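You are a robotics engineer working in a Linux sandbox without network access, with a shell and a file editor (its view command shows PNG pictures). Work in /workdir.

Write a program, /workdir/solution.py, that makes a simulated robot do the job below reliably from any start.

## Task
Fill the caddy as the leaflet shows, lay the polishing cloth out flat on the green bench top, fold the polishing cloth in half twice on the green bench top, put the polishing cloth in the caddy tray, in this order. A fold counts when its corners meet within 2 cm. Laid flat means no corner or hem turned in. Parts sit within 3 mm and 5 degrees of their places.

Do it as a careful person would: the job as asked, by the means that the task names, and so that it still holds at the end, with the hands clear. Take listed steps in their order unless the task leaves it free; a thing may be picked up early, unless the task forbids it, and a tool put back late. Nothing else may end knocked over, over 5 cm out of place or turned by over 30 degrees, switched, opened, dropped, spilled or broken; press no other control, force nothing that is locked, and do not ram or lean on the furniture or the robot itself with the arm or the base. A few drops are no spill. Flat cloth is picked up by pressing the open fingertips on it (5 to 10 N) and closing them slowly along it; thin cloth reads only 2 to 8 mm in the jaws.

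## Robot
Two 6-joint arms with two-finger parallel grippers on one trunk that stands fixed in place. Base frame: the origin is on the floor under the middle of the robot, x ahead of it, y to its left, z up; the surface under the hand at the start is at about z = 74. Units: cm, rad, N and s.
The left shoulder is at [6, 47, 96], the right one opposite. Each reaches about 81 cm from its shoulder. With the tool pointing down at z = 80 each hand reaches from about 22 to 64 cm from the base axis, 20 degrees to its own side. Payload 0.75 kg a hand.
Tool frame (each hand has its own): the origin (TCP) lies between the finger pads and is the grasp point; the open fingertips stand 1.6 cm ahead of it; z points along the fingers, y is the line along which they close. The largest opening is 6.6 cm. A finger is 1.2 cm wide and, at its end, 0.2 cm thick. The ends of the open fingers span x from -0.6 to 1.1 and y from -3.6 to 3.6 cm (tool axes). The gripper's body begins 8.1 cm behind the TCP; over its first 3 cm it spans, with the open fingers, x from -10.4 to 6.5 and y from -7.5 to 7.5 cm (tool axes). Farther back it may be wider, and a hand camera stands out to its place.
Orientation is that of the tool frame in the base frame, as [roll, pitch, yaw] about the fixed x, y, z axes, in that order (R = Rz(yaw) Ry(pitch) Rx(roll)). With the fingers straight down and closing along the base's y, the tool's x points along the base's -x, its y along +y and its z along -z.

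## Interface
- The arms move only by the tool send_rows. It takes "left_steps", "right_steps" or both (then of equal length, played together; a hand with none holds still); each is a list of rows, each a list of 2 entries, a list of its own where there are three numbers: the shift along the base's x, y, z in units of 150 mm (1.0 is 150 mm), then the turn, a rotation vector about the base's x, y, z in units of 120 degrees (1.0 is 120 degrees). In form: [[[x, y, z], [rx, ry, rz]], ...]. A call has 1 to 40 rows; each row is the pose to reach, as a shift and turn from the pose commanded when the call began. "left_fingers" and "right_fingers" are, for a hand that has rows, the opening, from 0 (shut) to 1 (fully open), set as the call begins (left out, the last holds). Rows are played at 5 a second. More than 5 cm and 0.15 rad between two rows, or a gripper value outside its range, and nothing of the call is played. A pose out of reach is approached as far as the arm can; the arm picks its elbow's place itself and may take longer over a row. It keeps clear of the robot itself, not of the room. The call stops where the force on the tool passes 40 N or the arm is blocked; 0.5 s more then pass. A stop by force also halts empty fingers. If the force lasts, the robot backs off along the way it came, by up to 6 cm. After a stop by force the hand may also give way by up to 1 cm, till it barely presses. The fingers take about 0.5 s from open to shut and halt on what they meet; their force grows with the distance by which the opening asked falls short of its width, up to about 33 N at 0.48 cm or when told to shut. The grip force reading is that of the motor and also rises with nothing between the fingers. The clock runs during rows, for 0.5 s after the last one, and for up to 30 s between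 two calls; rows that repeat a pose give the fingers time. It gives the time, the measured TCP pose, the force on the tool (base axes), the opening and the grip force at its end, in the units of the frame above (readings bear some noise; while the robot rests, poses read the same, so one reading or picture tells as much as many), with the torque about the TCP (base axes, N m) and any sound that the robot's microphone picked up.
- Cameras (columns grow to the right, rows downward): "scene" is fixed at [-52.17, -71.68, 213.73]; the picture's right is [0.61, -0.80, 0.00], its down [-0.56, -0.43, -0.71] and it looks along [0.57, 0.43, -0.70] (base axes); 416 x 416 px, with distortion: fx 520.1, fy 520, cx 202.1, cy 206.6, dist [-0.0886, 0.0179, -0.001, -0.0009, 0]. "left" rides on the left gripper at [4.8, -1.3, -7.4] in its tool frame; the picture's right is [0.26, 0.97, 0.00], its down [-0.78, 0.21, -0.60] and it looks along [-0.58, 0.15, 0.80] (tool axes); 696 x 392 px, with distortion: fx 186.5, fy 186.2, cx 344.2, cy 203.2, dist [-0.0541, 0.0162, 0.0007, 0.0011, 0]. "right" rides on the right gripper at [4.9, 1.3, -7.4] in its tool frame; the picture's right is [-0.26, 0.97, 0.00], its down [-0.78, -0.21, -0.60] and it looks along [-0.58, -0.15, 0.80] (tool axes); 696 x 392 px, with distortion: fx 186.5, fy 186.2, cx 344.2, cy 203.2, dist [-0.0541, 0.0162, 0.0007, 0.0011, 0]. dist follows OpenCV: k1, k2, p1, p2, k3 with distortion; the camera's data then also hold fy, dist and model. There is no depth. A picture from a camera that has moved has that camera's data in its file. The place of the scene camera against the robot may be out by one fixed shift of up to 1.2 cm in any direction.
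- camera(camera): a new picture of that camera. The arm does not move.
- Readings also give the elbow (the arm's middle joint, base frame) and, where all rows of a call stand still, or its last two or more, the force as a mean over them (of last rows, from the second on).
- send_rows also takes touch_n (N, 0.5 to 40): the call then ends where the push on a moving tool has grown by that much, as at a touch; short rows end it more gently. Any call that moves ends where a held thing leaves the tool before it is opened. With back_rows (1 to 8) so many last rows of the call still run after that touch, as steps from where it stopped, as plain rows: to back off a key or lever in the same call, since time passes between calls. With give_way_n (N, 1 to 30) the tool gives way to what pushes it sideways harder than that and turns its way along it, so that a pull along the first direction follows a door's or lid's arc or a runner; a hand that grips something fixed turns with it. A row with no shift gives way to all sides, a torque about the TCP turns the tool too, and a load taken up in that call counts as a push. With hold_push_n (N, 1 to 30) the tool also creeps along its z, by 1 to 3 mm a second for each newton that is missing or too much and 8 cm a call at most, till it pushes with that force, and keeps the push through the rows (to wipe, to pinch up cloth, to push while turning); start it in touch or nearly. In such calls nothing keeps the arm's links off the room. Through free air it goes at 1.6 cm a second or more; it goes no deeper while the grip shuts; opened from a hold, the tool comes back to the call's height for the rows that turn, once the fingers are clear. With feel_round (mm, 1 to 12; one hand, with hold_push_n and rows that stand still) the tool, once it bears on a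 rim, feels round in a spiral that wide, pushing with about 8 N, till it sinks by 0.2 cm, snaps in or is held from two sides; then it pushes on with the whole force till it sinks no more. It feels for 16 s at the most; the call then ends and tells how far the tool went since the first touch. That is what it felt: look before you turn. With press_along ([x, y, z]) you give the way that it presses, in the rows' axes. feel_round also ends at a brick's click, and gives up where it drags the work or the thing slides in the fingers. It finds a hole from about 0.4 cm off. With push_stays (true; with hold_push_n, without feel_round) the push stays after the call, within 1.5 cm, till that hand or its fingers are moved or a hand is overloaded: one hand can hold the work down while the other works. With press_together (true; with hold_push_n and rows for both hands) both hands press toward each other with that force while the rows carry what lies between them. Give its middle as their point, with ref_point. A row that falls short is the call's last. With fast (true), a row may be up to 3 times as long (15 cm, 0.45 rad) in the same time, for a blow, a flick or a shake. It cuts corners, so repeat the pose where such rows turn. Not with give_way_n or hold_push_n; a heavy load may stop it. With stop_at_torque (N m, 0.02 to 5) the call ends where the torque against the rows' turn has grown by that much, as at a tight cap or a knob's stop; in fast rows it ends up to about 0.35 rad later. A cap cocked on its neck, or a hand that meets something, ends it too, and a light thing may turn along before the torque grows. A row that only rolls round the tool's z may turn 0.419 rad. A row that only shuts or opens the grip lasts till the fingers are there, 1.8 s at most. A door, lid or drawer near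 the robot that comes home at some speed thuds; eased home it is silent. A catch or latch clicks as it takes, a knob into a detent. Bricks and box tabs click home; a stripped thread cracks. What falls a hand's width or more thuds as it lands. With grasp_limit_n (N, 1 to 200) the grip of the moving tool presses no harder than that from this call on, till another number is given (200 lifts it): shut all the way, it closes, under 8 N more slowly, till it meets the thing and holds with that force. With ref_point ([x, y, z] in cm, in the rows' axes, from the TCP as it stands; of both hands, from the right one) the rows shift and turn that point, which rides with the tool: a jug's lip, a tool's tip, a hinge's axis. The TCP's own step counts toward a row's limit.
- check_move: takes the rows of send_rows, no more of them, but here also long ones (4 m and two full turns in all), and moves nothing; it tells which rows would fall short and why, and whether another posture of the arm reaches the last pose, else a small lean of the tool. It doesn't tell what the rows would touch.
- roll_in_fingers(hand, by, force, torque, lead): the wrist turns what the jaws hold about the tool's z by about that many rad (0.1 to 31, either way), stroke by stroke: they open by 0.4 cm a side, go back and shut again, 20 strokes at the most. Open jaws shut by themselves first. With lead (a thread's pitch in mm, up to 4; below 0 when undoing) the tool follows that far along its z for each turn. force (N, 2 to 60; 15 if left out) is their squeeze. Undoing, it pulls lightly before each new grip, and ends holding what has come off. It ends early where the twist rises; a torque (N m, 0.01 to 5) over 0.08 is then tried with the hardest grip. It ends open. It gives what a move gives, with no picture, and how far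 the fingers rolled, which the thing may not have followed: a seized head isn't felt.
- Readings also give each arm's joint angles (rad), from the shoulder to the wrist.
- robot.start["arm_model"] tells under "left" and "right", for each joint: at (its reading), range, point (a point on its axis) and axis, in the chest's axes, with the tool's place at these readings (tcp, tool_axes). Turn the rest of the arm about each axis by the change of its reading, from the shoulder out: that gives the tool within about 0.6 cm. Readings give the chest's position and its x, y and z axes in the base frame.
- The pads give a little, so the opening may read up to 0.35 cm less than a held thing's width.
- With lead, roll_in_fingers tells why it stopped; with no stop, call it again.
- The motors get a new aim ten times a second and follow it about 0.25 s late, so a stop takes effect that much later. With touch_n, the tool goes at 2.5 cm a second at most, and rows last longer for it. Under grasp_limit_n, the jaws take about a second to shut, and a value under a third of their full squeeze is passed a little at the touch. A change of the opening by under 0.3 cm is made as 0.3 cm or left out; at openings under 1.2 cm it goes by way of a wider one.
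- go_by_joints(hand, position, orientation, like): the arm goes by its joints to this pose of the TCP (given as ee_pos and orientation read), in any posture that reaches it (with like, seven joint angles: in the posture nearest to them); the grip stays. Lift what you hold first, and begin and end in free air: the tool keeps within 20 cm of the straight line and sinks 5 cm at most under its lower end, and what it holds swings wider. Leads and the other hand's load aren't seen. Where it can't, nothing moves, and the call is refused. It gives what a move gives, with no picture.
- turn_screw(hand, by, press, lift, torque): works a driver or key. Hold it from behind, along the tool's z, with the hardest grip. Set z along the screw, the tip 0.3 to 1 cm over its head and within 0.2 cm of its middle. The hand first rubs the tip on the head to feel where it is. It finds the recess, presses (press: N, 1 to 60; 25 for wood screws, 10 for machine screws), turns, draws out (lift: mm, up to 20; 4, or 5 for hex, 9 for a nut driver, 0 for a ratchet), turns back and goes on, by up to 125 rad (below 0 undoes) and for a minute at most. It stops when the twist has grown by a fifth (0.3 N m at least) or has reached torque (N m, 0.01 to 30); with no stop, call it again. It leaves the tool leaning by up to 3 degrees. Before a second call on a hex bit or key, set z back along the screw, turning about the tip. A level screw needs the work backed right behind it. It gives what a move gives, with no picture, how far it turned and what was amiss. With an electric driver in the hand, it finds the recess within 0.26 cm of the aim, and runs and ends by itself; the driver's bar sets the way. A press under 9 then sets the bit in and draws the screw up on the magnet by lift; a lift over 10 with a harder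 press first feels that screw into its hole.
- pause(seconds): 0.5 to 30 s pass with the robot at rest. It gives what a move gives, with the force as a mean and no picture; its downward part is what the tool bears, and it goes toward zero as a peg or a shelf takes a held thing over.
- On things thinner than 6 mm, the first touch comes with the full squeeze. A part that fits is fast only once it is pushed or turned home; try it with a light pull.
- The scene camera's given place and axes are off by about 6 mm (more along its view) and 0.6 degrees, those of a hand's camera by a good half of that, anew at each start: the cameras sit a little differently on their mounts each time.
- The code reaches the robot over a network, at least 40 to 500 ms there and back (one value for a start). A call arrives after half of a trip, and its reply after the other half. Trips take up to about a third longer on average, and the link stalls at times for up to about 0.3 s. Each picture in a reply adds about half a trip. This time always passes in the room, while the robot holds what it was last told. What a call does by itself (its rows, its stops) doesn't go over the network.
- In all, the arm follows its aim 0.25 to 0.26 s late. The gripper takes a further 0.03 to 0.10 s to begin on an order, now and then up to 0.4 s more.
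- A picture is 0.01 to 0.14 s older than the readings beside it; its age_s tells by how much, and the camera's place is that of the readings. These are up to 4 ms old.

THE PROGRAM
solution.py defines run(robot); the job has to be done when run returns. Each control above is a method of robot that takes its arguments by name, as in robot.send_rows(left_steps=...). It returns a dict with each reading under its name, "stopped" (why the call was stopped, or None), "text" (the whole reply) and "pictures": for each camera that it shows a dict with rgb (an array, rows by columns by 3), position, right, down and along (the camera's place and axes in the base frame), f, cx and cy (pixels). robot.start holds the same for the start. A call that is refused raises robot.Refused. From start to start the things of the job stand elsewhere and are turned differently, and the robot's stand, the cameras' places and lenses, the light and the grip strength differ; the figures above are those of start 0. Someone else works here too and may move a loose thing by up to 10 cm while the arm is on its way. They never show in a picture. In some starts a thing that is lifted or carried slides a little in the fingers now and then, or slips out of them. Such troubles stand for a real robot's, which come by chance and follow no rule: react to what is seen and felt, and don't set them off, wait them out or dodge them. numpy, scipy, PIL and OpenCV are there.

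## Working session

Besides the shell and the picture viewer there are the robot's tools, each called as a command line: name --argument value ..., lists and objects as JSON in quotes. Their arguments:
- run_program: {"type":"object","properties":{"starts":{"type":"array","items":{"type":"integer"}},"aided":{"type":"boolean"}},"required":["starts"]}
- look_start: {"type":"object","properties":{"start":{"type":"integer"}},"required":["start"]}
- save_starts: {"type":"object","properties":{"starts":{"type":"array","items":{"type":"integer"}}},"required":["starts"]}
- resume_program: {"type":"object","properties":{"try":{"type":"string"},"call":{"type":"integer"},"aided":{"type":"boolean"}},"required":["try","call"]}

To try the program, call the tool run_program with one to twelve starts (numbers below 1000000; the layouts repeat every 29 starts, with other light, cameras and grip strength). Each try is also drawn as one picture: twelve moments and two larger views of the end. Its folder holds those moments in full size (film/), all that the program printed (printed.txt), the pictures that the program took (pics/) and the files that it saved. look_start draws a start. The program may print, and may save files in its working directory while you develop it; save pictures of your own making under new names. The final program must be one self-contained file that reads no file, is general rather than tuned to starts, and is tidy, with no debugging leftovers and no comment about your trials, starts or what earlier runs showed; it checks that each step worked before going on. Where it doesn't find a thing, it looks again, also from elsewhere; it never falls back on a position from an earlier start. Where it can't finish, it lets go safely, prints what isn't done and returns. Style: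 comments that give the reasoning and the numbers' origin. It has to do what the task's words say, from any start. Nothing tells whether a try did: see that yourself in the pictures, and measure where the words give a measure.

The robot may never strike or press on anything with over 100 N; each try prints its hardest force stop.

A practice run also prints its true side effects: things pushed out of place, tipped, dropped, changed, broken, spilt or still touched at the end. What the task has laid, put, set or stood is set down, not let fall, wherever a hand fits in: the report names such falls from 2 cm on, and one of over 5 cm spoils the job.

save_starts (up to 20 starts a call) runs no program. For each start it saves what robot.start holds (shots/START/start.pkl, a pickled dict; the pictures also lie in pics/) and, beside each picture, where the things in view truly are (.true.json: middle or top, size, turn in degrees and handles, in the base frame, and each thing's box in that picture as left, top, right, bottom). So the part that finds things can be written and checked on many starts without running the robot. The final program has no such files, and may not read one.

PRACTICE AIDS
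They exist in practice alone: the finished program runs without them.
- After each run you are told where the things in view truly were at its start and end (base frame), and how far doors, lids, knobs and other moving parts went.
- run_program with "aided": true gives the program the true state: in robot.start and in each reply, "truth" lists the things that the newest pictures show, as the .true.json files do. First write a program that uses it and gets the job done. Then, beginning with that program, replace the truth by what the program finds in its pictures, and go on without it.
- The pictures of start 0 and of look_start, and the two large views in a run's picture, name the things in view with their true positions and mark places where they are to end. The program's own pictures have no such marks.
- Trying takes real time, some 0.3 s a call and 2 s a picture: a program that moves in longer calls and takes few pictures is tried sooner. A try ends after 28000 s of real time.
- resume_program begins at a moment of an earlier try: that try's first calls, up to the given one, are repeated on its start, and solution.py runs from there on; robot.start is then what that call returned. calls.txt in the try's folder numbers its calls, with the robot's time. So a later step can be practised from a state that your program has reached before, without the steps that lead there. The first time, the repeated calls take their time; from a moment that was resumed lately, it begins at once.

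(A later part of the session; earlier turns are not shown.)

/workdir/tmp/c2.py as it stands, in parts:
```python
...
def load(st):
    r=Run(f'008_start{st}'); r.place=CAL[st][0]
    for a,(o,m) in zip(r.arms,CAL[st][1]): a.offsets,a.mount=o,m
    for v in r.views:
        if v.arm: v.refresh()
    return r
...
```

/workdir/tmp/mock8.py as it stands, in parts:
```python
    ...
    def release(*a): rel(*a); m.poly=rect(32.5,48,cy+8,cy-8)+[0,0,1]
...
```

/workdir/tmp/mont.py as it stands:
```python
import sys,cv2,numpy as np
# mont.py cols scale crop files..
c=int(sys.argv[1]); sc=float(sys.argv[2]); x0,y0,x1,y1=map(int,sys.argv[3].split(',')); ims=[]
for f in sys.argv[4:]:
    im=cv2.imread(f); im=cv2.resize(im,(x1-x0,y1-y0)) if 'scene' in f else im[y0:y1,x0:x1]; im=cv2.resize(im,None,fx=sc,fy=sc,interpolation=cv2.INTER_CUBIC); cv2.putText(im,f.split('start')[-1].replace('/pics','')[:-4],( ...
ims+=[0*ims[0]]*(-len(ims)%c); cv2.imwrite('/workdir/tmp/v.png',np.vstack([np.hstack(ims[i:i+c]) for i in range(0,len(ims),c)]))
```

```bash
cd /workdir; grep -n "def raised" -A12 src/e_scene.py; grep -n "def swing" -A14 src/a_geom.py | head -24; python3 - <<'E'
import pickle,numpy as np
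from scipy.spatial.transform import Rotation as Ro
np.set_printoptions(precision=1,suppress=True,linewidth=200)
for s,a,b in((516,195,203),):
    L=pickle.load(open(f'/workdir/runs/056_start{s}/log.pkl','rb'))
    for d in L[a:b]:
        o=[d['n'],d['call'][:4]]
        for h in('left','right'):
            if h+'_ee_pos' in d:
                R=Ro.from_euler('xyz',d[h+'_orientation']).as_matrix(); o+=[h[0],np.array(d[h+'_ee_pos'])+1.6*R[:,2],'z',(R[:,2]*10).round(),'y',(R[:,1]*10).round(),d[h+'_gripper_width']]
        t=[x for x in d.get('truth') or [] if 'polish' in x['name']]
        print(*o,np.array(t[0]['own_corners'])[:2].ravel() if t else '')
E
ls runs/056_start516/pics | grep png | tail -8 | tr '\n' ' '; ls runs/056_start524/pics | grep png | tail -8 | tr '\n' ' '
```

```text
118:    def raised(arm, pose, height):
119-        """The pose so much higher, and nearer as far as need be: higher up the arm reaches less far."""
120-        p = pose[0] + UP * height
121-        for _ in range(15):
122-            if arm.reaches((p, pose[1])):
123-                break
124-            p = p - flat(arm.bearing(p))
125-        return p, pose[1]
126-
127-    def route(self, arm, goal, balls, skip=None):
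128-        """Poses that lead the arm to the goal clear of things: straight if so, else over them."""
129-        ends = min(self.clearance([arm.pose, goal], balls, skip).min(), 1.5)
130-        best = (-np.inf, [goal])
249:    def swing(self, *poses, speed=18.0):
250-        """Like line, but straight in the joints: safe through the wrist's singular posture."""
251-        qs = [self.angles] + [self.inverse(pose) for pose in poses]
252-        if any(q is None for q in qs):
253-            raise Trouble(f"the {self.name} hand can't reach {np.round(poses[-1][0])}")
254-        dense = np.vstack([np.linspace(a, b, 20)[:-1] for a, b in zip(qs, qs[1:])] + [qs[-1]])
255-        way = [self.forward(q) for q in dense]
256-        ends = np.r_[0, np.cumsum([max(norm(b[0] - a[0]) / (speed / 5), np.abs(dq).max() / 0.2,
257-                                       norm(vector_of(b[1] @ a[1].T)) / 0.11, 1e-6)
258-                                   for a, b, dq in zip(way, way[1:], np.diff(dense, axis=0))])]
259-        shares = eased(int(np.ceil(ends[-1] + 1.5))) * ends[-1]
260-        return list(np.array([np.interp(shares, ends, column) for column in dense.T]).T)
261-
262-    def commands(self, path):
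263-        """The poses to command for a path: each joint is led by its friction band."""
--
347:    def swing(self, arm, *poses, speed=18.0, opening=None, **options):
348-        return self.play({arm: arm.swing(*poses, speed=speed)},
349-                         None if opening is None else {arm: opening}, **options)
350-
351-    def jaws(self, arm, opening, rows=3):
352-        """Open or shut the jaws with the command left as it is."""
353-        self.send(**{arm.name + "_steps": [[[0, 0, 0], [0, 0, 0]]] * rows,
354-                     arm.name + "_fingers": float(np.clip(opening / MAX_OPENING, 0, 1))})
196 send l [48.8 -9.  75. ] z [ 4. -5. -8.] y [-8.  2. -5.] 0.2 r [ 44.5 -18.5  74.9] z [  2.   2. -10.] y [ 9. -4.  2.] 0.23 [ 43.  -20.7  77.   43.9 -21.7  77.5]
197 came [ 43.  -20.7  77.   43.9 -21.7  77.5]
198 came [ 43.  -20.7  77.   43.9 -21.7  77.5]
199 send l [50.4 -8.2 75.4] z [ 4. -5. -8.] y [-8.  2. -6.] 4.41 r [ 44.9 -19.2  74.7] z [  2.   2. -10.] y [ 9. -4.  2.] 0.23 [ 43.4 -21.3  76.8  44.2 -22.3  77.3]
200 send l [50.4 -8.1 75.4] z [ 4. -5. -8.] y [-8.  2. -6.] 4.42 r [ 44.9 -19.2  74.7] z [  2.   2. -10.] y [ 9. -4.  2.] 4.46 [ 44.8 -21.7  76.8  45.9 -24.1  75.5]
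201 send l [55.5 -6.1 82.5] z [ 4. -5. -8.] y [-8.  2. -6.] 4.46 r [ 48.  -22.7  80.2] z [  2.   1. -10.] y [ 9. -4.  1.] 4.47 [ 44.6 -25.   74.6  45.8 -24.9  74.1]
202 send l [36.2 54.6 99.4] z [ -0.   0. -10.] y [-2. 10.  0.] 4.46 r [ 48.1 -22.6  80.4] z [  2.   1. -10.] y [ 9. -4.  1.] 4.47 [ 44.6 -25.   74.6  45.8 -24.9  74.1]
203 send l [36.1 54.6 99.4] z [ -0.   0. -10.] y [-2. 10.  0.] 4.46 r [ 34.6 -19.  114.3] z [  0.   0. -10.] y [-7.  7.  0.] 0.0 [ 44.6 -25.   74.6  45.8 -24.9  74.1]
224_left.png 226_right.png 229_right.png 232_right.png 234_left.png 235_right.png 241_right.png 244_right.png 208_left.png 210_right.png 214_right.png 216_right.png 218_left.png 219_right.png 226_right.png 228_right.png 
```

```bash
cd /workdir; python3 - <<'E'
import pickle,numpy as np
from scipy.spatial.transform import Rotation as Ro
np.set_printoptions(precision=2,suppress=True,linewidth=200)
L=pickle.load(open(f'/workdir/runs/056_start516/log.pkl','rb'))
for d in L[193:201]:
    if d['call']!='send_rows': continue
    print(d['n'],d['stopped'],d['text'][:150].replace('\n',' | '),np.array(d['right_joint angles']),d['right_force'],d['left_force'])
    for h in('left','right'):
        if h+'_steps' in d['args']: print('   ',h,len(d['args'][h+'_steps']),np.array(d['args'][h+'_steps'][-1][0])*15)
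for s in (521,523,524,526):
    L=pickle.load(open(f'/workdir/runs/056_start{s}/log.pkl','rb'))
    i=[k for k,d in enumerate(L) if d['call']=='send_rows' and abs(d['args'].get('left_fingers',0)-4.5/6.6)<.01 and 'right_steps' not in d['args'] and d['right_ee_pos'][2]<79][-1]
    print(s)
    for d in L[i-3:i+3]:
        if d['call']!='send_rows': continue
        o=[d['n']]
        for h in('left','right'):
            R=Ro.from_euler('xyz',d[h+'_orientation']).as_matrix(); o+=[h[0],(np.array(d[h+'_ee_pos'])+1.6*R[:,2]).round(1)]
        t=[x for x in d.get('truth') or [] if 'polish' in x['name']]
        print(*o,np.array(t[0]['own_corners']).round(1).tolist() if t else '')
E
p=runs/056_start516/pics; q=runs/056_start524/pics;  python3 tmp/mont.py 3 1.0 130,20,600,392 $p/232_right.png $p/234_left.png $p/235_right.png $q/216_right.png $q/218_left.png $q/219_right.png; sed -n 262,346p src/a_geom.py
```

```text
194 None time_s: 439.5 | left_ee_pos: [46.15, -7.82, 78.78] | left_orientation: [-2.688, -0.223, -2.04] | left_force: [-8.1, 0.8, 2.8] | left_mean force: [-8.41, 1.15, [ 0.66  0.5   0.    1.86 -0.    0.51  2.59] [-1.7, 3.7, 2.5] [-8.1, 0.8, 2.8]
    left 18 [12.86 -3.93 -6.98]
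    right 18 [11.61 -4.56 -7.16]
196 None time_s: 442.8 | left_ee_pos: [48.23, -8.26, 76.28] | left_orientation: [-2.532, -0.302, -2.075] | left_force: [-2.8, -8.2, 2.6] | left_mean force: [-1.9, -7.9 [ 0.64  0.58  0.    1.83 -0.02  0.43  2.57] [-0.2, 6.8, 6.1] [-2.8, -8.2, 2.6]
    left 10 [ 2.09 -0.06 -2.72]
    right 10 [ 1.82 -0.97 -3.21]
199 None time_s: 445.1 | left_ee_pos: [49.77, -7.37, 76.65] | left_orientation: [-2.522, -0.316, -2.042] | left_force: [-1.8, -4.0, 6.3] | left_mean force: [-1.48, -4. [ 0.62  0.59  0.    1.83 -0.02  0.44  2.57] [-1.2, 2.4, 7.7] [-1.8, -4.0, 6.3]
    left 3 [0 0 0]
200 None time_s: 447.5 | left_ee_pos: [49.77, -7.36, 76.65] | left_orientation: [-2.524, -0.316, -2.042] | left_force: [-2.4, -3.4, 5.6] | left_mean force: [-2.33, -3. [ 0.62  0.58  0.    1.83 -0.02  0.44  2.58] [0.4, -0.8, 1.0] [-2.4, -3.4, 5.6]
    right 3 [0 0 0]
201 None time_s: 449.7 | left_ee_pos: [54.84, -5.37, 83.75] | left_orientation: [-2.524, -0.283, -2.009] | left_force: [-5.3, 5.0, -1.3] | left_wrist_torque: [-0.18, - [0.52 0.5  0.   1.73 0.02 0.68 2.48] [0.6, 0.1, -4.6] [-5.3, 5.0, -1.3]
    left 7 [ 3.29 -0.6   9.53]
    right 7 [ 3.52 -1.98  7.66]
521
244 l [ 48.1 -10.7  75.8] r [ 43.9 -19.   74.8] [[41.8, -22.2, 77.1], [42.3, -22.3, 76.4], [45.5, -23.5, 74.1], [45.1, -23.5, 74.2]]
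247 l [50.9 -8.6 76.2] r [ 43.9 -19.2  74.7] [[41.9, -22.1, 77.2], [42.3, -22.3, 76.5], [45.5, -23.7, 74.1], [45.1, -23.7, 74.2]]
248 l [50.9 -8.6 76.3] r [ 44.1 -19.2  74.7] [[44.3, -24.4, 75.6], [42.4, -22.3, 76.2], [45.4, -23.7, 74.1], [45.0, -23.7, 74.2]]
249 l [53.3 -8.8 82. ] r [ 47.3 -22.3  80.4] [[44.7, -25.3, 74.7], [43.2, -24.3, 75.7], [45.4, -23.9, 74.1], [45.0, -23.9, 74.2]]
523
268 l [50.5 -5.4 74.8] r [ 45.7 -15.1  76. ] [[47.2, -20.8, 74.1], [38.6, -11.8, 75.7], [44.2, -18.5, 76.6], [46.7, -21.4, 74.8]]
271 l [52.4 -4.  75.2] r [ 45.7 -15.1  76. ] [[47.2, -20.8, 74.1], [38.6, -11.8, 75.7], [44.3, -18.6, 76.5], [46.8, -21.4, 74.8]]
272 l [52.6 -3.8 75.2] r [ 46.4 -16.4  75.5] [[47.2, -20.8, 74.1], [38.6, -11.9, 75.7], [47.3, -19.5, 77.9], [46.7, -21.4, 74.7]]
273 l [55.3 -2.7 81. ] r [ 49.1 -18.5  81.4] [[47.1, -20.9, 74.1], [38.7, -12.1, 75.6], [49.5, -20.8, 74.1], [46.7, -21.5, 74.5]]
524
178 l [48.7 -7.5 74.7] r [ 43.9 -16.9  75.2] [[42.7, -20.1, 77.0], [44.3, -20.2, 74.3], [45.0, -22.5, 74.2], [42.7, -20.3, 77.9]]
181 l [49.6 -7.1 75.5] r [ 44.  -16.9  75.1] [[42.7, -20.0, 77.0], [44.3, -20.2, 74.3], [45.0, -22.5, 74.1], [42.7, -20.2, 78.0]]
182 l [52.5 -4.4 75.4] r [ 43.8 -16.4  75.2] [[45.0, -16.6, 77.9], [44.4, -19.7, 74.3], [45.2, -22.0, 74.1], [44.6, -16.5, 78.7]]
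183 l [55.2 -4.5 80.8] r [ 47.4 -20.4  80.4] [[49.0, -15.4, 77.0], [44.5, -19.7, 74.3], [45.2, -21.9, 74.1], [54.3, -16.9, 74.8]]
526
189 l [48.7 -9.8 75.5] r [ 43.7 -19.2  75.1] [[42.0, -22.4, 76.3], [45.0, -22.9, 74.1], [44.7, -23.4, 74.1], [41.7, -22.3, 77.7]]
192 l [52.7 -6.7 76. ] r [ 43.9 -19.6  75.1] [[42.2, -22.8, 76.2], [45.0, -23.0, 74.1], [44.7, -23.5, 74.5], [41.9, -22.7, 77.6]]
193 l [52.7 -6.7 76. ] r [ 43.9 -19.5  75.1] [[42.1, -22.1, 75.9], [45.0, -23.0, 74.1], [44.7, -23.5, 74.2], [43.6, -24.1, 76.8]]
194 l [55.8 -6.5 82.4] r [ 46.6 -22.4  80.6] [[41.6, -24.1, 75.1], [45.0, -23.0, 74.1], [44.7, -23.5, 74.2], [44.4, -25.2, 74.6]]
    def commands(self, path):
        """The poses to command for a path: each joint is led by its friction band."""
        out, before = [], self.angles
        for q in path:
            moving = np.abs(q - before) > 4e-4
            self.lead = np.where(moving, np.sign(q - before), self.lead)
            before = np.where(moving, q, before)
            out.append(self.forward(q - self.offsets + self.friction * self.lead))
        return out

    def resync(self):
        """Take the command to be what it must be if the arm rests freely where it is read."""
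        self.command = self.forward(self.q + self.friction * self.lead)


class Rig:
    """The robot's calls, in true poses."""

    def __init__(self, robot):
        self.robot = robot
        self.left, self.right = Arm("left", robot.start), Arm("right", robot.start)
        self.arms = (self.left, self.right)

    def send(self, **options):
        """Send rows, take in the readings and return the reply."""
        try:
            reply = self.robot.send_rows(**options)
        except self.robot.Refused as refusal:
            raise Trouble(f"the robot refused a move: {refusal}") from refusal
        for arm in self.arms:
            arm.read(reply)
        return reply

    def play(self, paths, opening=None, hold=0, free=True, **options):
        """Play {arm: path} together and return why the robot stopped, or None.

        opening is {arm: cm}; hold repeats the last row; free=False says that the hand may
        lean on something, so that where it rests tells nothing about its command.
        """
        count, columns = max(len(path) for path in paths.values()), []
        for arm, path in paths.items():
            path = np.array([arm.angles, *path])
            shares = np.linspace(0, len(path) - 1, count + 1)[1:]
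            path = np.array([np.interp(shares, np.arange(len(path)), c) for c in path.T]).T
            columns.append(arm.commands(path))
            arm.goal = arm.forward(path[-1])
        rows = list(zip(*columns))
        rows += rows[-1:] * hold
        for arm, cm in (opening or {}).items():
            options[arm.name + "_fingers"] = float(np.clip(cm / MAX_OPENING, 0, 1))
        stopped, shortfalls = None, 0
        while rows and not stopped:
            rows = short_rows([arm.command for arm in paths], rows)
            for arm, chunk in zip(paths, zip(*rows[:40])):
                (p0, rot0), arm.command = arm.command, chunk[-1]
                options[arm.name + "_steps"] = [
                    [((p - p0) / 15).tolist(), (vector_of(rot @ rot0.T) / np.radians(120)).tolist()]
                    for p, rot in chunk]
            reply = self.send(**options)
            # Near the straight wrist a row may fall short, which ends its call; the way is taken
            # up from there.
            stopped, short = reply["stopped"], re.search(r"out of reach.*?row (\d+)", reply["text"])
            rows = rows[int(short[1]) if short else 40:]
            if short:
                say("  short", self.robot.n, reply["text"][short.end():].split("\n")[0], [a.q for a in paths])
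                shortfalls += 1
                stopped = stopped or ("out of reach" if shortfalls > 3 or not rows else None)
                for arm in paths:
                    arm.resync()
        for arm in paths:
            if free or stopped:
                arm.resync()
            if stopped:
                arm.goal = arm.pose
        return stopped

    def look(self, arm=None):
        """A new picture from an arm's camera, or from the scene camera."""
        name = arm.name if arm else "scene"
        return View(self.robot.camera(camera=name)["pictures"][name], arm)

    def move(self, arm, *poses, speed=15.0, opening=None, **options):
        return self.play({arm: arm.line(*poses, speed=speed)},
                         None if opening is None else {arm: opening}, **options)
```

View /workdir/tmp/v.png

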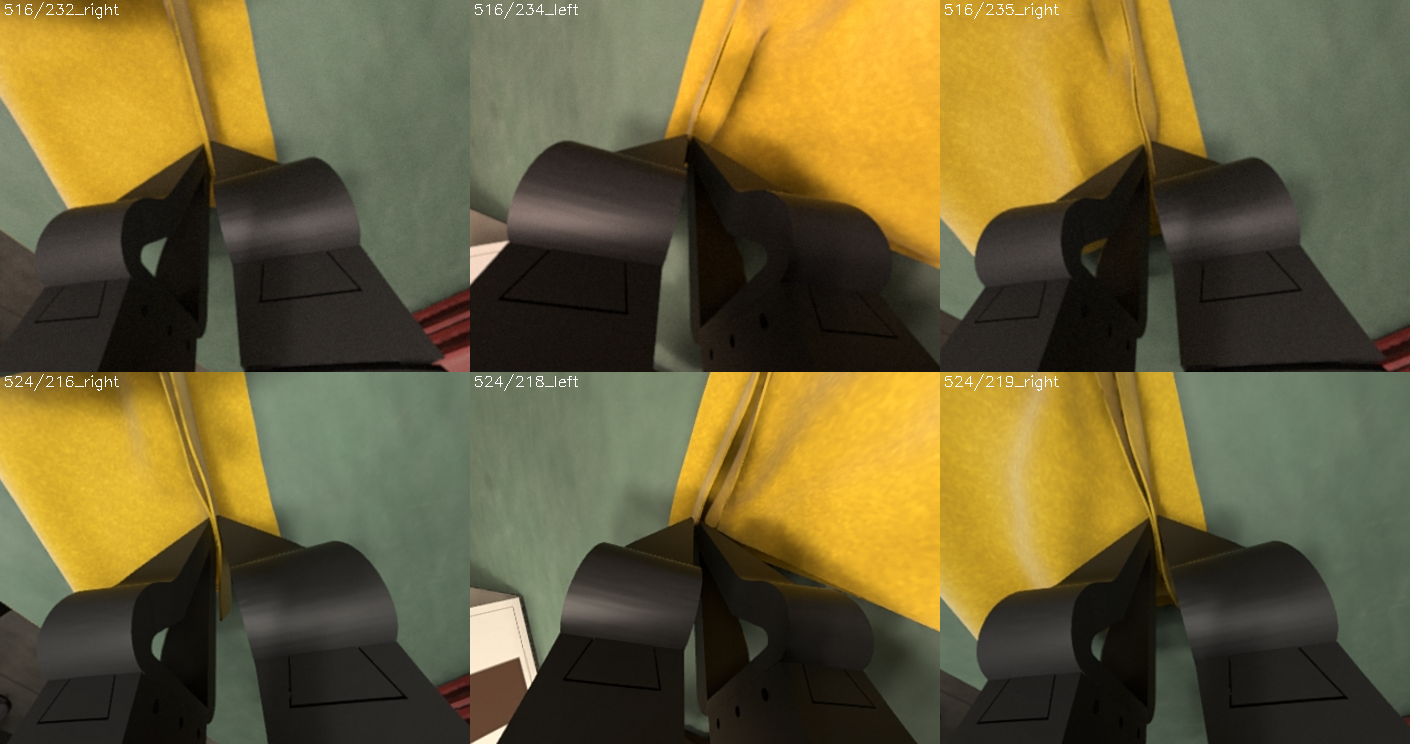

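```bash
cd /workdir
for s in 517 519 522 527 523; do echo "== $s"; sed -n '1,/^FLAT/p' runs/056_start$s/log.txt | grep -E "HANG|  grip|APEX|  up|TROUBLE|LOOK open|laid|hover" | sed -E 's/ open [0-9.]+ top.*//; s/0\.([0-9]{2})[0-9]{6,}/0.\1/; s/, /,/g' | awk '/HANG/{print $1,$2,$5,$6;next} /grip/{print $1,$2,$7,$8,$11;next} /hover/{print $1,$4,$8,$9;next} /  up/{print $1,$2,$4; next} {print}' | cut -c1-150 | head -34; done; cat tmp/tops.py | head
```

```text
== 517
up [0.28] T[[47.7,-24.6,0.1],[41.0,-31.7,1.5],[59.0,-37.6,0.1],[59.4,-26.3,0.1]]
HANG left 32.35 [38.59,6.23,97.2]
grip left 0.14 c1 [1.6,0.1,-0.8]
HANG right 40.11 [29.83,-4.39,91.6]
grip right 0.14 c3 [1.6,0.0,1.4]
APEX 0 67 193.5 T[[44.2,-17.6,0.1],[30.6,4.4,5.9],[44.7,-17.4,0.7],[28.0,-37.2,0.1]]
hover [0.2,0.4] c2 [1.7,-0.3]
up [0.39] T[[43.9,-17.9,1.0],[30.5,4.4,5.6],[43.2,-18.5,1.5],[25.5,-37.0,0.1]]
APEX 9 84 230.0 T[[44.6,-16.3,0.1],[30.5,4.5,5.6],[43.5,-16.7,0.3],[26.4,-36.8,0.1]]
hover [0.0,0.4] c0 [1.4,-0.5]
up [0.25] T[[44.5,-16.4,0.1],[30.5,4.5,5.5],[43.5,-16.4,1.2],[26.5,-36.8,0.1]]
  laid T[[57.8,-20.4,1.3],[51.4,2.3,6.9],[31.1,-2.7,0.1],[33.4,-27.4,0.1]]
LOOK open_out 101 279.3 1 0.62 [21.19,28.65,26.13,22.96] 1.16 T[[58.7,-22.1,0.7],[51.3,0.8,0.5],[31.1,-2.7,0.1],[33.4,-27.4,0.1]]
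hover [-0.4,0.6] c2 [0.1,-0.2]
up [0.28] T[[58.7,-22.1,0.7],[51.8,1.4,0.3],[32.7,-1.9,0.1],[33.4,-27.2,0.1]]
hover [-0.2,0.6] c3 [1.1,-3.4]
up [0.28] T[[58.7,-21.9,0.7],[51.8,1.4,0.3],[32.6,-2.6,0.7],[33.5,-24.9,0.1]]
  laid T[[32.4,-20.1,0.3],[30.3,-0.9,0.1],[50.8,1.1,2.7],[51.5,-24.6,0.5]]
hover [-0.4,0.8] c1 [-0.1,-0.0]
up [0.28] T[[32.1,-19.8,0.3],[31.9,-0.0,0.1],[44.5,-0.6,0.3],[51.7,-24.5,0.1]]
hover [-1.0,0.8] c0 [0.1,-5.8]
up [0.28] T[[33.4,-19.3,2.1],[32.5,-0.3,0.1],[44.1,-1.0,0.3],[49.7,-25.1,0.1]]
  laid T[[50.1,-22.1,5.3],[52.8,-3.9,2.4],[30.5,-3.3,0.1],[31.0,-21.9,0.1]]
== 519
up [0.55] T[[41.0,-27.0,0.1],[34.9,-33.4,1.1],[52.2,-36.1,0.1],[49.9,-25.9,0.1]]
TROUBLE open_out the hands were stopped: stopped in row 14 (right hand): the held thing left the tool; the commanded pose is now the measured one
up [0.6] T[[42.9,-14.5,0.1],[46.4,-22.1,0.9],[43.8,-29.2,0.1],[42.9,-14.4,0.2]]
HANG left 23.01 [34.51,2.63,106.8]
HANG left 19.55 [36.65,-0.22,98.4]
grip left 0.16 c0 [0.9,-0.0,2.6]
HANG right 41.97 [32.57,-3.87,88.4]
grip right 0.13 c2 [1.4,0.1,0.4]
APEX 0 84 206.1 T[[31.1,2.7,3.2],[52.6,-19.0,0.2],[29.0,-39.8,0.2],[47.8,-18.8,0.1]]
hover [0.2,0.0] c1 [-0.5,-0.1]
up [0.29] T[[31.2,2.8,3.1],[50.9,-17.9,0.1],[29.8,-39.9,0.1],[47.7,-18.9,0.4]]
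APEX 9 99 233.0 T[[31.2,2.8,3.0],[52.7,-18.8,0.1],[30.1,-40.0,0.1],[47.8,-18.9,0.4]]
hover [0.2,0.2] c1 [-0.5,-0.1]
up [0.21] T[[31.1,2.8,2.9],[51.4,-18.4,0.1],[30.8,-39.7,0.1],[46.2,-18.3,0.1]]
  laid T[[52.5,0.9,3.9],[58.7,-21.2,0.5],[33.0,-29.7,0.1],[55.0,-22.8,3.0]]
LOOK open_out 117 273.4 2 0.33 [32.91,16.53,8.22,21.5] 2.0 T[[53.2,-0.5,0.1],[58.6,-20.9,0.1],[33.0,-29.7,0.1],[57.5,-24.2,1.0]]
up [0.21] T[[53.1,-0.5,0.1],[58.6,-21.4,0.1],[33.2,-29.6,2.7],[57.2,-24.8,0.9]]
HANG left 40.78 [41.97,-4.38,88.0]
grip left 0.16 c0 [1.1,0.5,3.4]
APEX 0 145 344.1 T[[32.2,3.8,3.0],[47.8,-15.3,0.7],[29.4,-39.2,0.1],[48.6,-20.6,0.5]]
hover [0.2,0.2] c3 [-0.4,0.1]
up [0.0] T[[32.0,4.0,3.0],[48.9,-16.2,0.8],[29.3,-39.0,0.1],[49.0,-21.5,0.5]]
hover [0.6,-0.2] c3 [-0.4,0.6]
up [0.34] T[[32.3,3.6,2.8],[48.7,-17.4,2.5],[29.3,-38.7,0.1],[46.8,-21.9,0.1]]
APEX 9 168 382.5 T[[32.0,4.1,2.9],[48.5,-16.2,1.4],[29.5,-38.6,0.1],[48.2,-21.6,0.1]]
hover [1.0,-0.4] c1 [0.6,-0.4]
up [0.42] T[[32.2,3.9,2.8],[47.4,-16.1,0.7],[29.8,-38.3,0.1],[45.9,-21.7,0.1]]
APEX 6.5 184 410.8 T[[32.0,4.1,2.9],[48.9,-16.0,1.4],[30.0,-38.3,0.1],[43.4,-20.2,0.1]]
hover [0.6,0.0] c1 [0.4,-0.0]
up [0.31] T[[32.1,3.9,2.7],[46.9,-15.3,2.7],[30.0,-38.3,0.1],[43.3,-20.0,0.1]]
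  laid T[[53.6,1.1,4.1],[55.5,-22.8,7.2],[29.2,-26.2,0.1],[51.7,-22.1,1.0]]
LOOK open_out 203 456.8 2 0.42 [51.39,13.12,33.31,25.11] 15.92 T[[54.9,0.1,0.2],[60.0,-24.5,0.1],[29.2,-26.2,0.1],[53.3,-21.2,1.3]]
== 522
up [0.37] T[[38.3,-32.0,0.1],[35.7,-40.3,1.7],[52.9,-36.5,0.1],[48.3,-25.2,0.1]]
HANG left 29.38 [42.41,1.31,100.4]
grip left 0.17 c1 [0.6,-0.0,2.5]
HANG right 39.26 [30.14,2.13,92.0]
grip right 0.14 c3 [1.2,-3.3,2.7]
APEX 0 67 164.3 T[[47.0,-13.9,0.1],[30.9,2.6,3.3],[46.9,-20.6,0.1],[27.2,-38.3,0.5]]
hover [-0.6,0.0] c2 [-0.5,-0.7]
up [0.07] T[[48.1,-14.5,0.1],[30.8,2.6,3.1],[48.0,-21.4,0.1],[27.1,-38.0,0.5]]
  laid T[[35.2,6.0,0.1],[52.3,0.7,4.1],[31.2,2.1,0.1],[23.4,-3.4,-7.9]]
LOOK open_out 93 215.7 6 0.39 [22.17,16.98,36.83,15.56] 2.49 T[[35.2,6.0,0.1],[56.3,-1.3,0.2],[31.2,2.1,0.1],[23.4,-3.4,-7.9]]
up [0.34] T[[35.4,6.0,0.3],[54.4,-2.7,0.5],[31.0,2.3,0.1],[23.0,-4.9,-6.7]]
HANG left 26.78 [39.25,4.94,102.4]
grip left 0.0 c0 [-2.2,4.0,-1.1]
HANG left 28.49 [40.5,0.13,100.8]
grip left 0.2 c1 [-0.0,1.2,2.1]
HANG right 37.87 [31.18,-3.94,94.0]
grip right 0.17 c3 [3.2,-3.2,2.5]
APEX 0 150 345.8 T[[46.9,-15.2,0.1],[32.1,2.7,3.5],[42.6,-20.0,0.9],[29.7,-37.2,1.7]]
hover [-0.6,0.2] c0 [-0.7,-0.8]
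up [0.0] T[[46.4,-14.7,0.1],[32.0,2.8,3.3],[42.7,-19.6,0.9],[30.1,-37.1,1.7]]
hover [-0.6,0.8] c0 [-0.2,-0.7]
up [0.24] T[[45.1,-14.2,0.7],[32.0,2.8,3.3],[42.7,-19.6,1.5],[30.3,-36.9,1.5]]
  laid T[[53.2,-21.2,4.4],[53.1,0.8,4.0],[35.1,-7.3,0.1],[27.6,-24.7,0.5]]
LOOK open_out 178 402.0 3 0.5 [24.12,19.61,26.93,26.43] 3.72 T[[53.7,-25.3,0.1],[60.7,-1.6,2.3],[35.2,-7.2,0.1],[27.6,-24.7,0.5]]
== 527
up [0.33] T[[39.3,-26.1,0.1],[36.7,-34.7,1.9],[55.9,-29.9,0.1],[46.9,-20.3,0.2]]
HANG left 28.1 [41.22,-1.59,101.6]
grip left 0.17 c0 [1.8,-0.0,2.4]
HANG right 40.17 [40.73,-4.7,90.8]
grip right 0.16 c2 [1.6,0.3,1.7]
APEX 0 62 163.6 T[[31.1,3.6,3.0],[33.0,-24.7,0.1],[26.6,-38.0,1.0],[47.2,-15.4,0.1]]
hover [0.0,0.0] c3 [-0.7,-0.7]
up [0.29] T[[31.0,3.7,2.8],[33.0,-24.7,0.1],[27.3,-37.7,0.1],[45.6,-15.2,0.1]]
APEX 9 80 196.3 T[[31.0,3.7,2.7],[33.0,-24.7,0.1],[28.5,-37.7,0.1],[47.0,-15.5,0.1]]
hover [0.4,0.0] c3 [-0.3,-0.5]
up [0.16] T[[31.0,3.7,2.7],[33.3,-25.0,0.1],[30.4,-37.1,0.1],[46.4,-17.0,0.1]]
  laid T[[52.2,1.8,3.9],[34.4,-17.1,0.2],[33.0,-24.1,0.1],[51.2,-21.8,0.1]]
LOOK open_out 99 239.5 2 0.51 [27.35,16.28,25.58,21.8] 2.61 T[[55.2,-0.3,0.1],[34.4,-17.1,0.2],[33.0,-24.1,0.1],[51.2,-21.8,0.1]]
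up [0.42] T[[56.2,-1.1,0.1],[32.4,-19.7,0.3],[32.4,-22.1,0.9],[51.2,-21.8,0.1]]
HANG left 32.91 [36.95,-4.14,96.4]
grip left 0.18 c0 [2.7,0.0,1.2]
HANG right 39.77 [34.52,-1.1,91.2]
grip right 0.18 c2 [1.1,0.2,1.5]
APEX 0 143 356.9 T[[30.9,4.2,4.0],[48.9,-18.5,0.1],[30.5,-38.5,0.1],[27.3,-23.1,0.3]]
hover [0.0,0.0] c1 [-0.7,-0.5]
up [0.29] T[[30.9,4.3,3.8],[47.0,-18.0,0.1],[32.0,-38.0,0.1],[28.2,-22.8,0.4]]
APEX 9 160 388.2 T[[30.8,4.4,3.7],[48.4,-18.9,0.1],[33.3,-37.8,0.1],[28.3,-22.8,0.4]]
hover [0.0,0.0] c1 [-0.8,-0.4]
up [0.0] T[[30.8,4.4,3.7],[49.3,-17.9,0.1],[33.7,-37.8,0.1],[28.6,-22.7,0.5]]
hover [0.6,0.8] c1 [-1.1,-0.6]
up [0.0] T[[30.7,4.4,3.7],[50.0,-17.8,0.1],[34.5,-37.8,0.8],[29.1,-22.5,0.7]]
hover [1.2,0.4] c1 [-1.2,-1.1]
up [0.22] T[[30.7,4.4,3.7],[50.2,-17.8,0.1],[34.7,-37.8,0.9],[29.8,-22.6,0.8]]
  laid T[[52.1,2.3,5.1],[30.6,-5.0,0.2],[37.8,-31.2,0.1],[45.8,-22.1,0.9]]
LOOK open_out 193 458.7 1 0.6 [23.49,25.98,18.32,31.69] 2.5 T[[45.1,1.3,1.9],[30.6,-5.0,0.2],[37.8,-31.2,0.1],[45.8,-22.1,0.8]]
hover [0.2,0.4] c1 [-0.1,-0.1]
up [0.27] T[[43.2,1.2,1.5],[31.9,-3.9,0.1],[37.7,-31.3,0.1],[45.3,-21.8,0.5]]
hover [-0.4,-0.2] c2 [-0.6,-0.3]
up [0.88] T[[43.1,1.2,1.5],[31.7,-4.2,0.1],[36.8,-30.2,0.1],[45.2,-21.6,1.6]]
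== 523
up [0.23] T[[45.8,-22.3,0.6],[43.3,-32.0,0.6],[60.9,-26.6,0.3],[49.3,-16.5,0.1]]
HANG left 26.79 [34.58,-1.16,103.2]
HANG left 25.95 [33.4,-2.67,91.6]
grip left 0.17 c3 [-2.9,-1.1,1.6]
HANG right 39.53 [36.33,5.6,91.6]
grip right 0.17 c2 [2.0,0.3,0.6]
APEX 0 70 184.2 T[[32.4,3.1,3.5],[47.5,-18.7,0.1],[30.1,-35.4,0.1],[43.4,-16.6,0.9]]
hover [0.0,-0.2] c1 [-0.7,-0.1]
up [0.0] T[[32.1,3.2,3.0],[47.9,-19.4,0.1],[30.0,-35.2,0.1],[44.3,-17.6,0.8]]
hover [0.4,-0.4] c1 [-0.7,0.4]
up [0.07] T[[30.6,3.1,2.5],[48.7,-20.7,0.1],[29.7,-35.0,0.1],[44.5,-18.7,2.5]]
TROUBLE open_out the cloth has slipped out
up [0.26] T[[38.9,-9.5,3.2],[38.0,-11.7,0.3],[38.8,-7.2,0.1],[47.3,-7.0,0.4]]
HANG left 22.7 [34.92,6.67,107.2]
HANG left 19.5 [33.72,-0.2,97.6]
grip left 0.17 c1 [1.5,0.1,-0.2]
HANG right 37.11 [37.92,-5.81,94.4]
grip right 0.17 c3 [2.6,0.5,3.5]
APEX 0 150 383.3 T[[47.1,-14.4,0.8],[30.9,4.4,5.9],[38.8,-21.6,1.4],[27.5,-38.1,0.1]]
hover [0.0,0.0] c0 [-0.7,-0.1]
up [0.26] T[[45.9,-13.4,0.3],[30.8,4.5,5.6],[39.2,-21.4,1.5],[27.8,-37.9,0.1]]
  laid T[[54.6,-20.9,3.9],[51.6,2.5,6.6],[29.4,4.6,0.1],[27.5,-26.9,0.2]]
LOOK open_out 171 433.8 3 0.79 [22.3,31.85,28.5,30.12] 2.56 T[[56.7,-20.7,0.1],[44.7,2.0,1.1],[29.4,4.6,0.1],[27.5,-26.9,0.2]]
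hover [0.4,0.2] c2 [-0.1,0.2]
up [0.26] T[[56.7,-20.8,0.1],[43.3,2.4,1.1],[31.2,5.1,0.1],[27.1,-26.1,0.2]]
hover [-0.4,0.6] c3 [-0.4,-0.2]
up [0.26] T[[55.8,-22.4,0.1],[43.3,2.4,1.1],[31.4,5.1,0.3],[28.7,-26.1,0.5]]
  laid T[[60.2,-27.8,0.3],[59.5,3.2,0.1],[33.4,3.4,4.9],[33.3,-28.3,4.3]]
import sys,glob,cv2,numpy as np
from PIL import Image
sc=float(sys.argv[1]); rows=[]
for d in sys.argv[2:]:
    a=None
    if ':' in d: d,a=d.split(':')
    F=sorted(glob.glob(f'/workdir/runs/{d}/top_*.png')); F=eval(f'F[{a.replace("_",":")}]') if a else F
    rows.append([cv2.resize(cv2.imread(f),None,fx=sc,fy=sc,interpolation=cv2.INTER_AREA) for f in F])
n=rows[0][0].shape[0]; W=min(max(map(len,rows)),1900//n); rows=[r[i:i+W] for r in rows for i in range(0,len(r),W)]
G=np.zeros((len(rows)*n,W*n,3),np.uint8)
```

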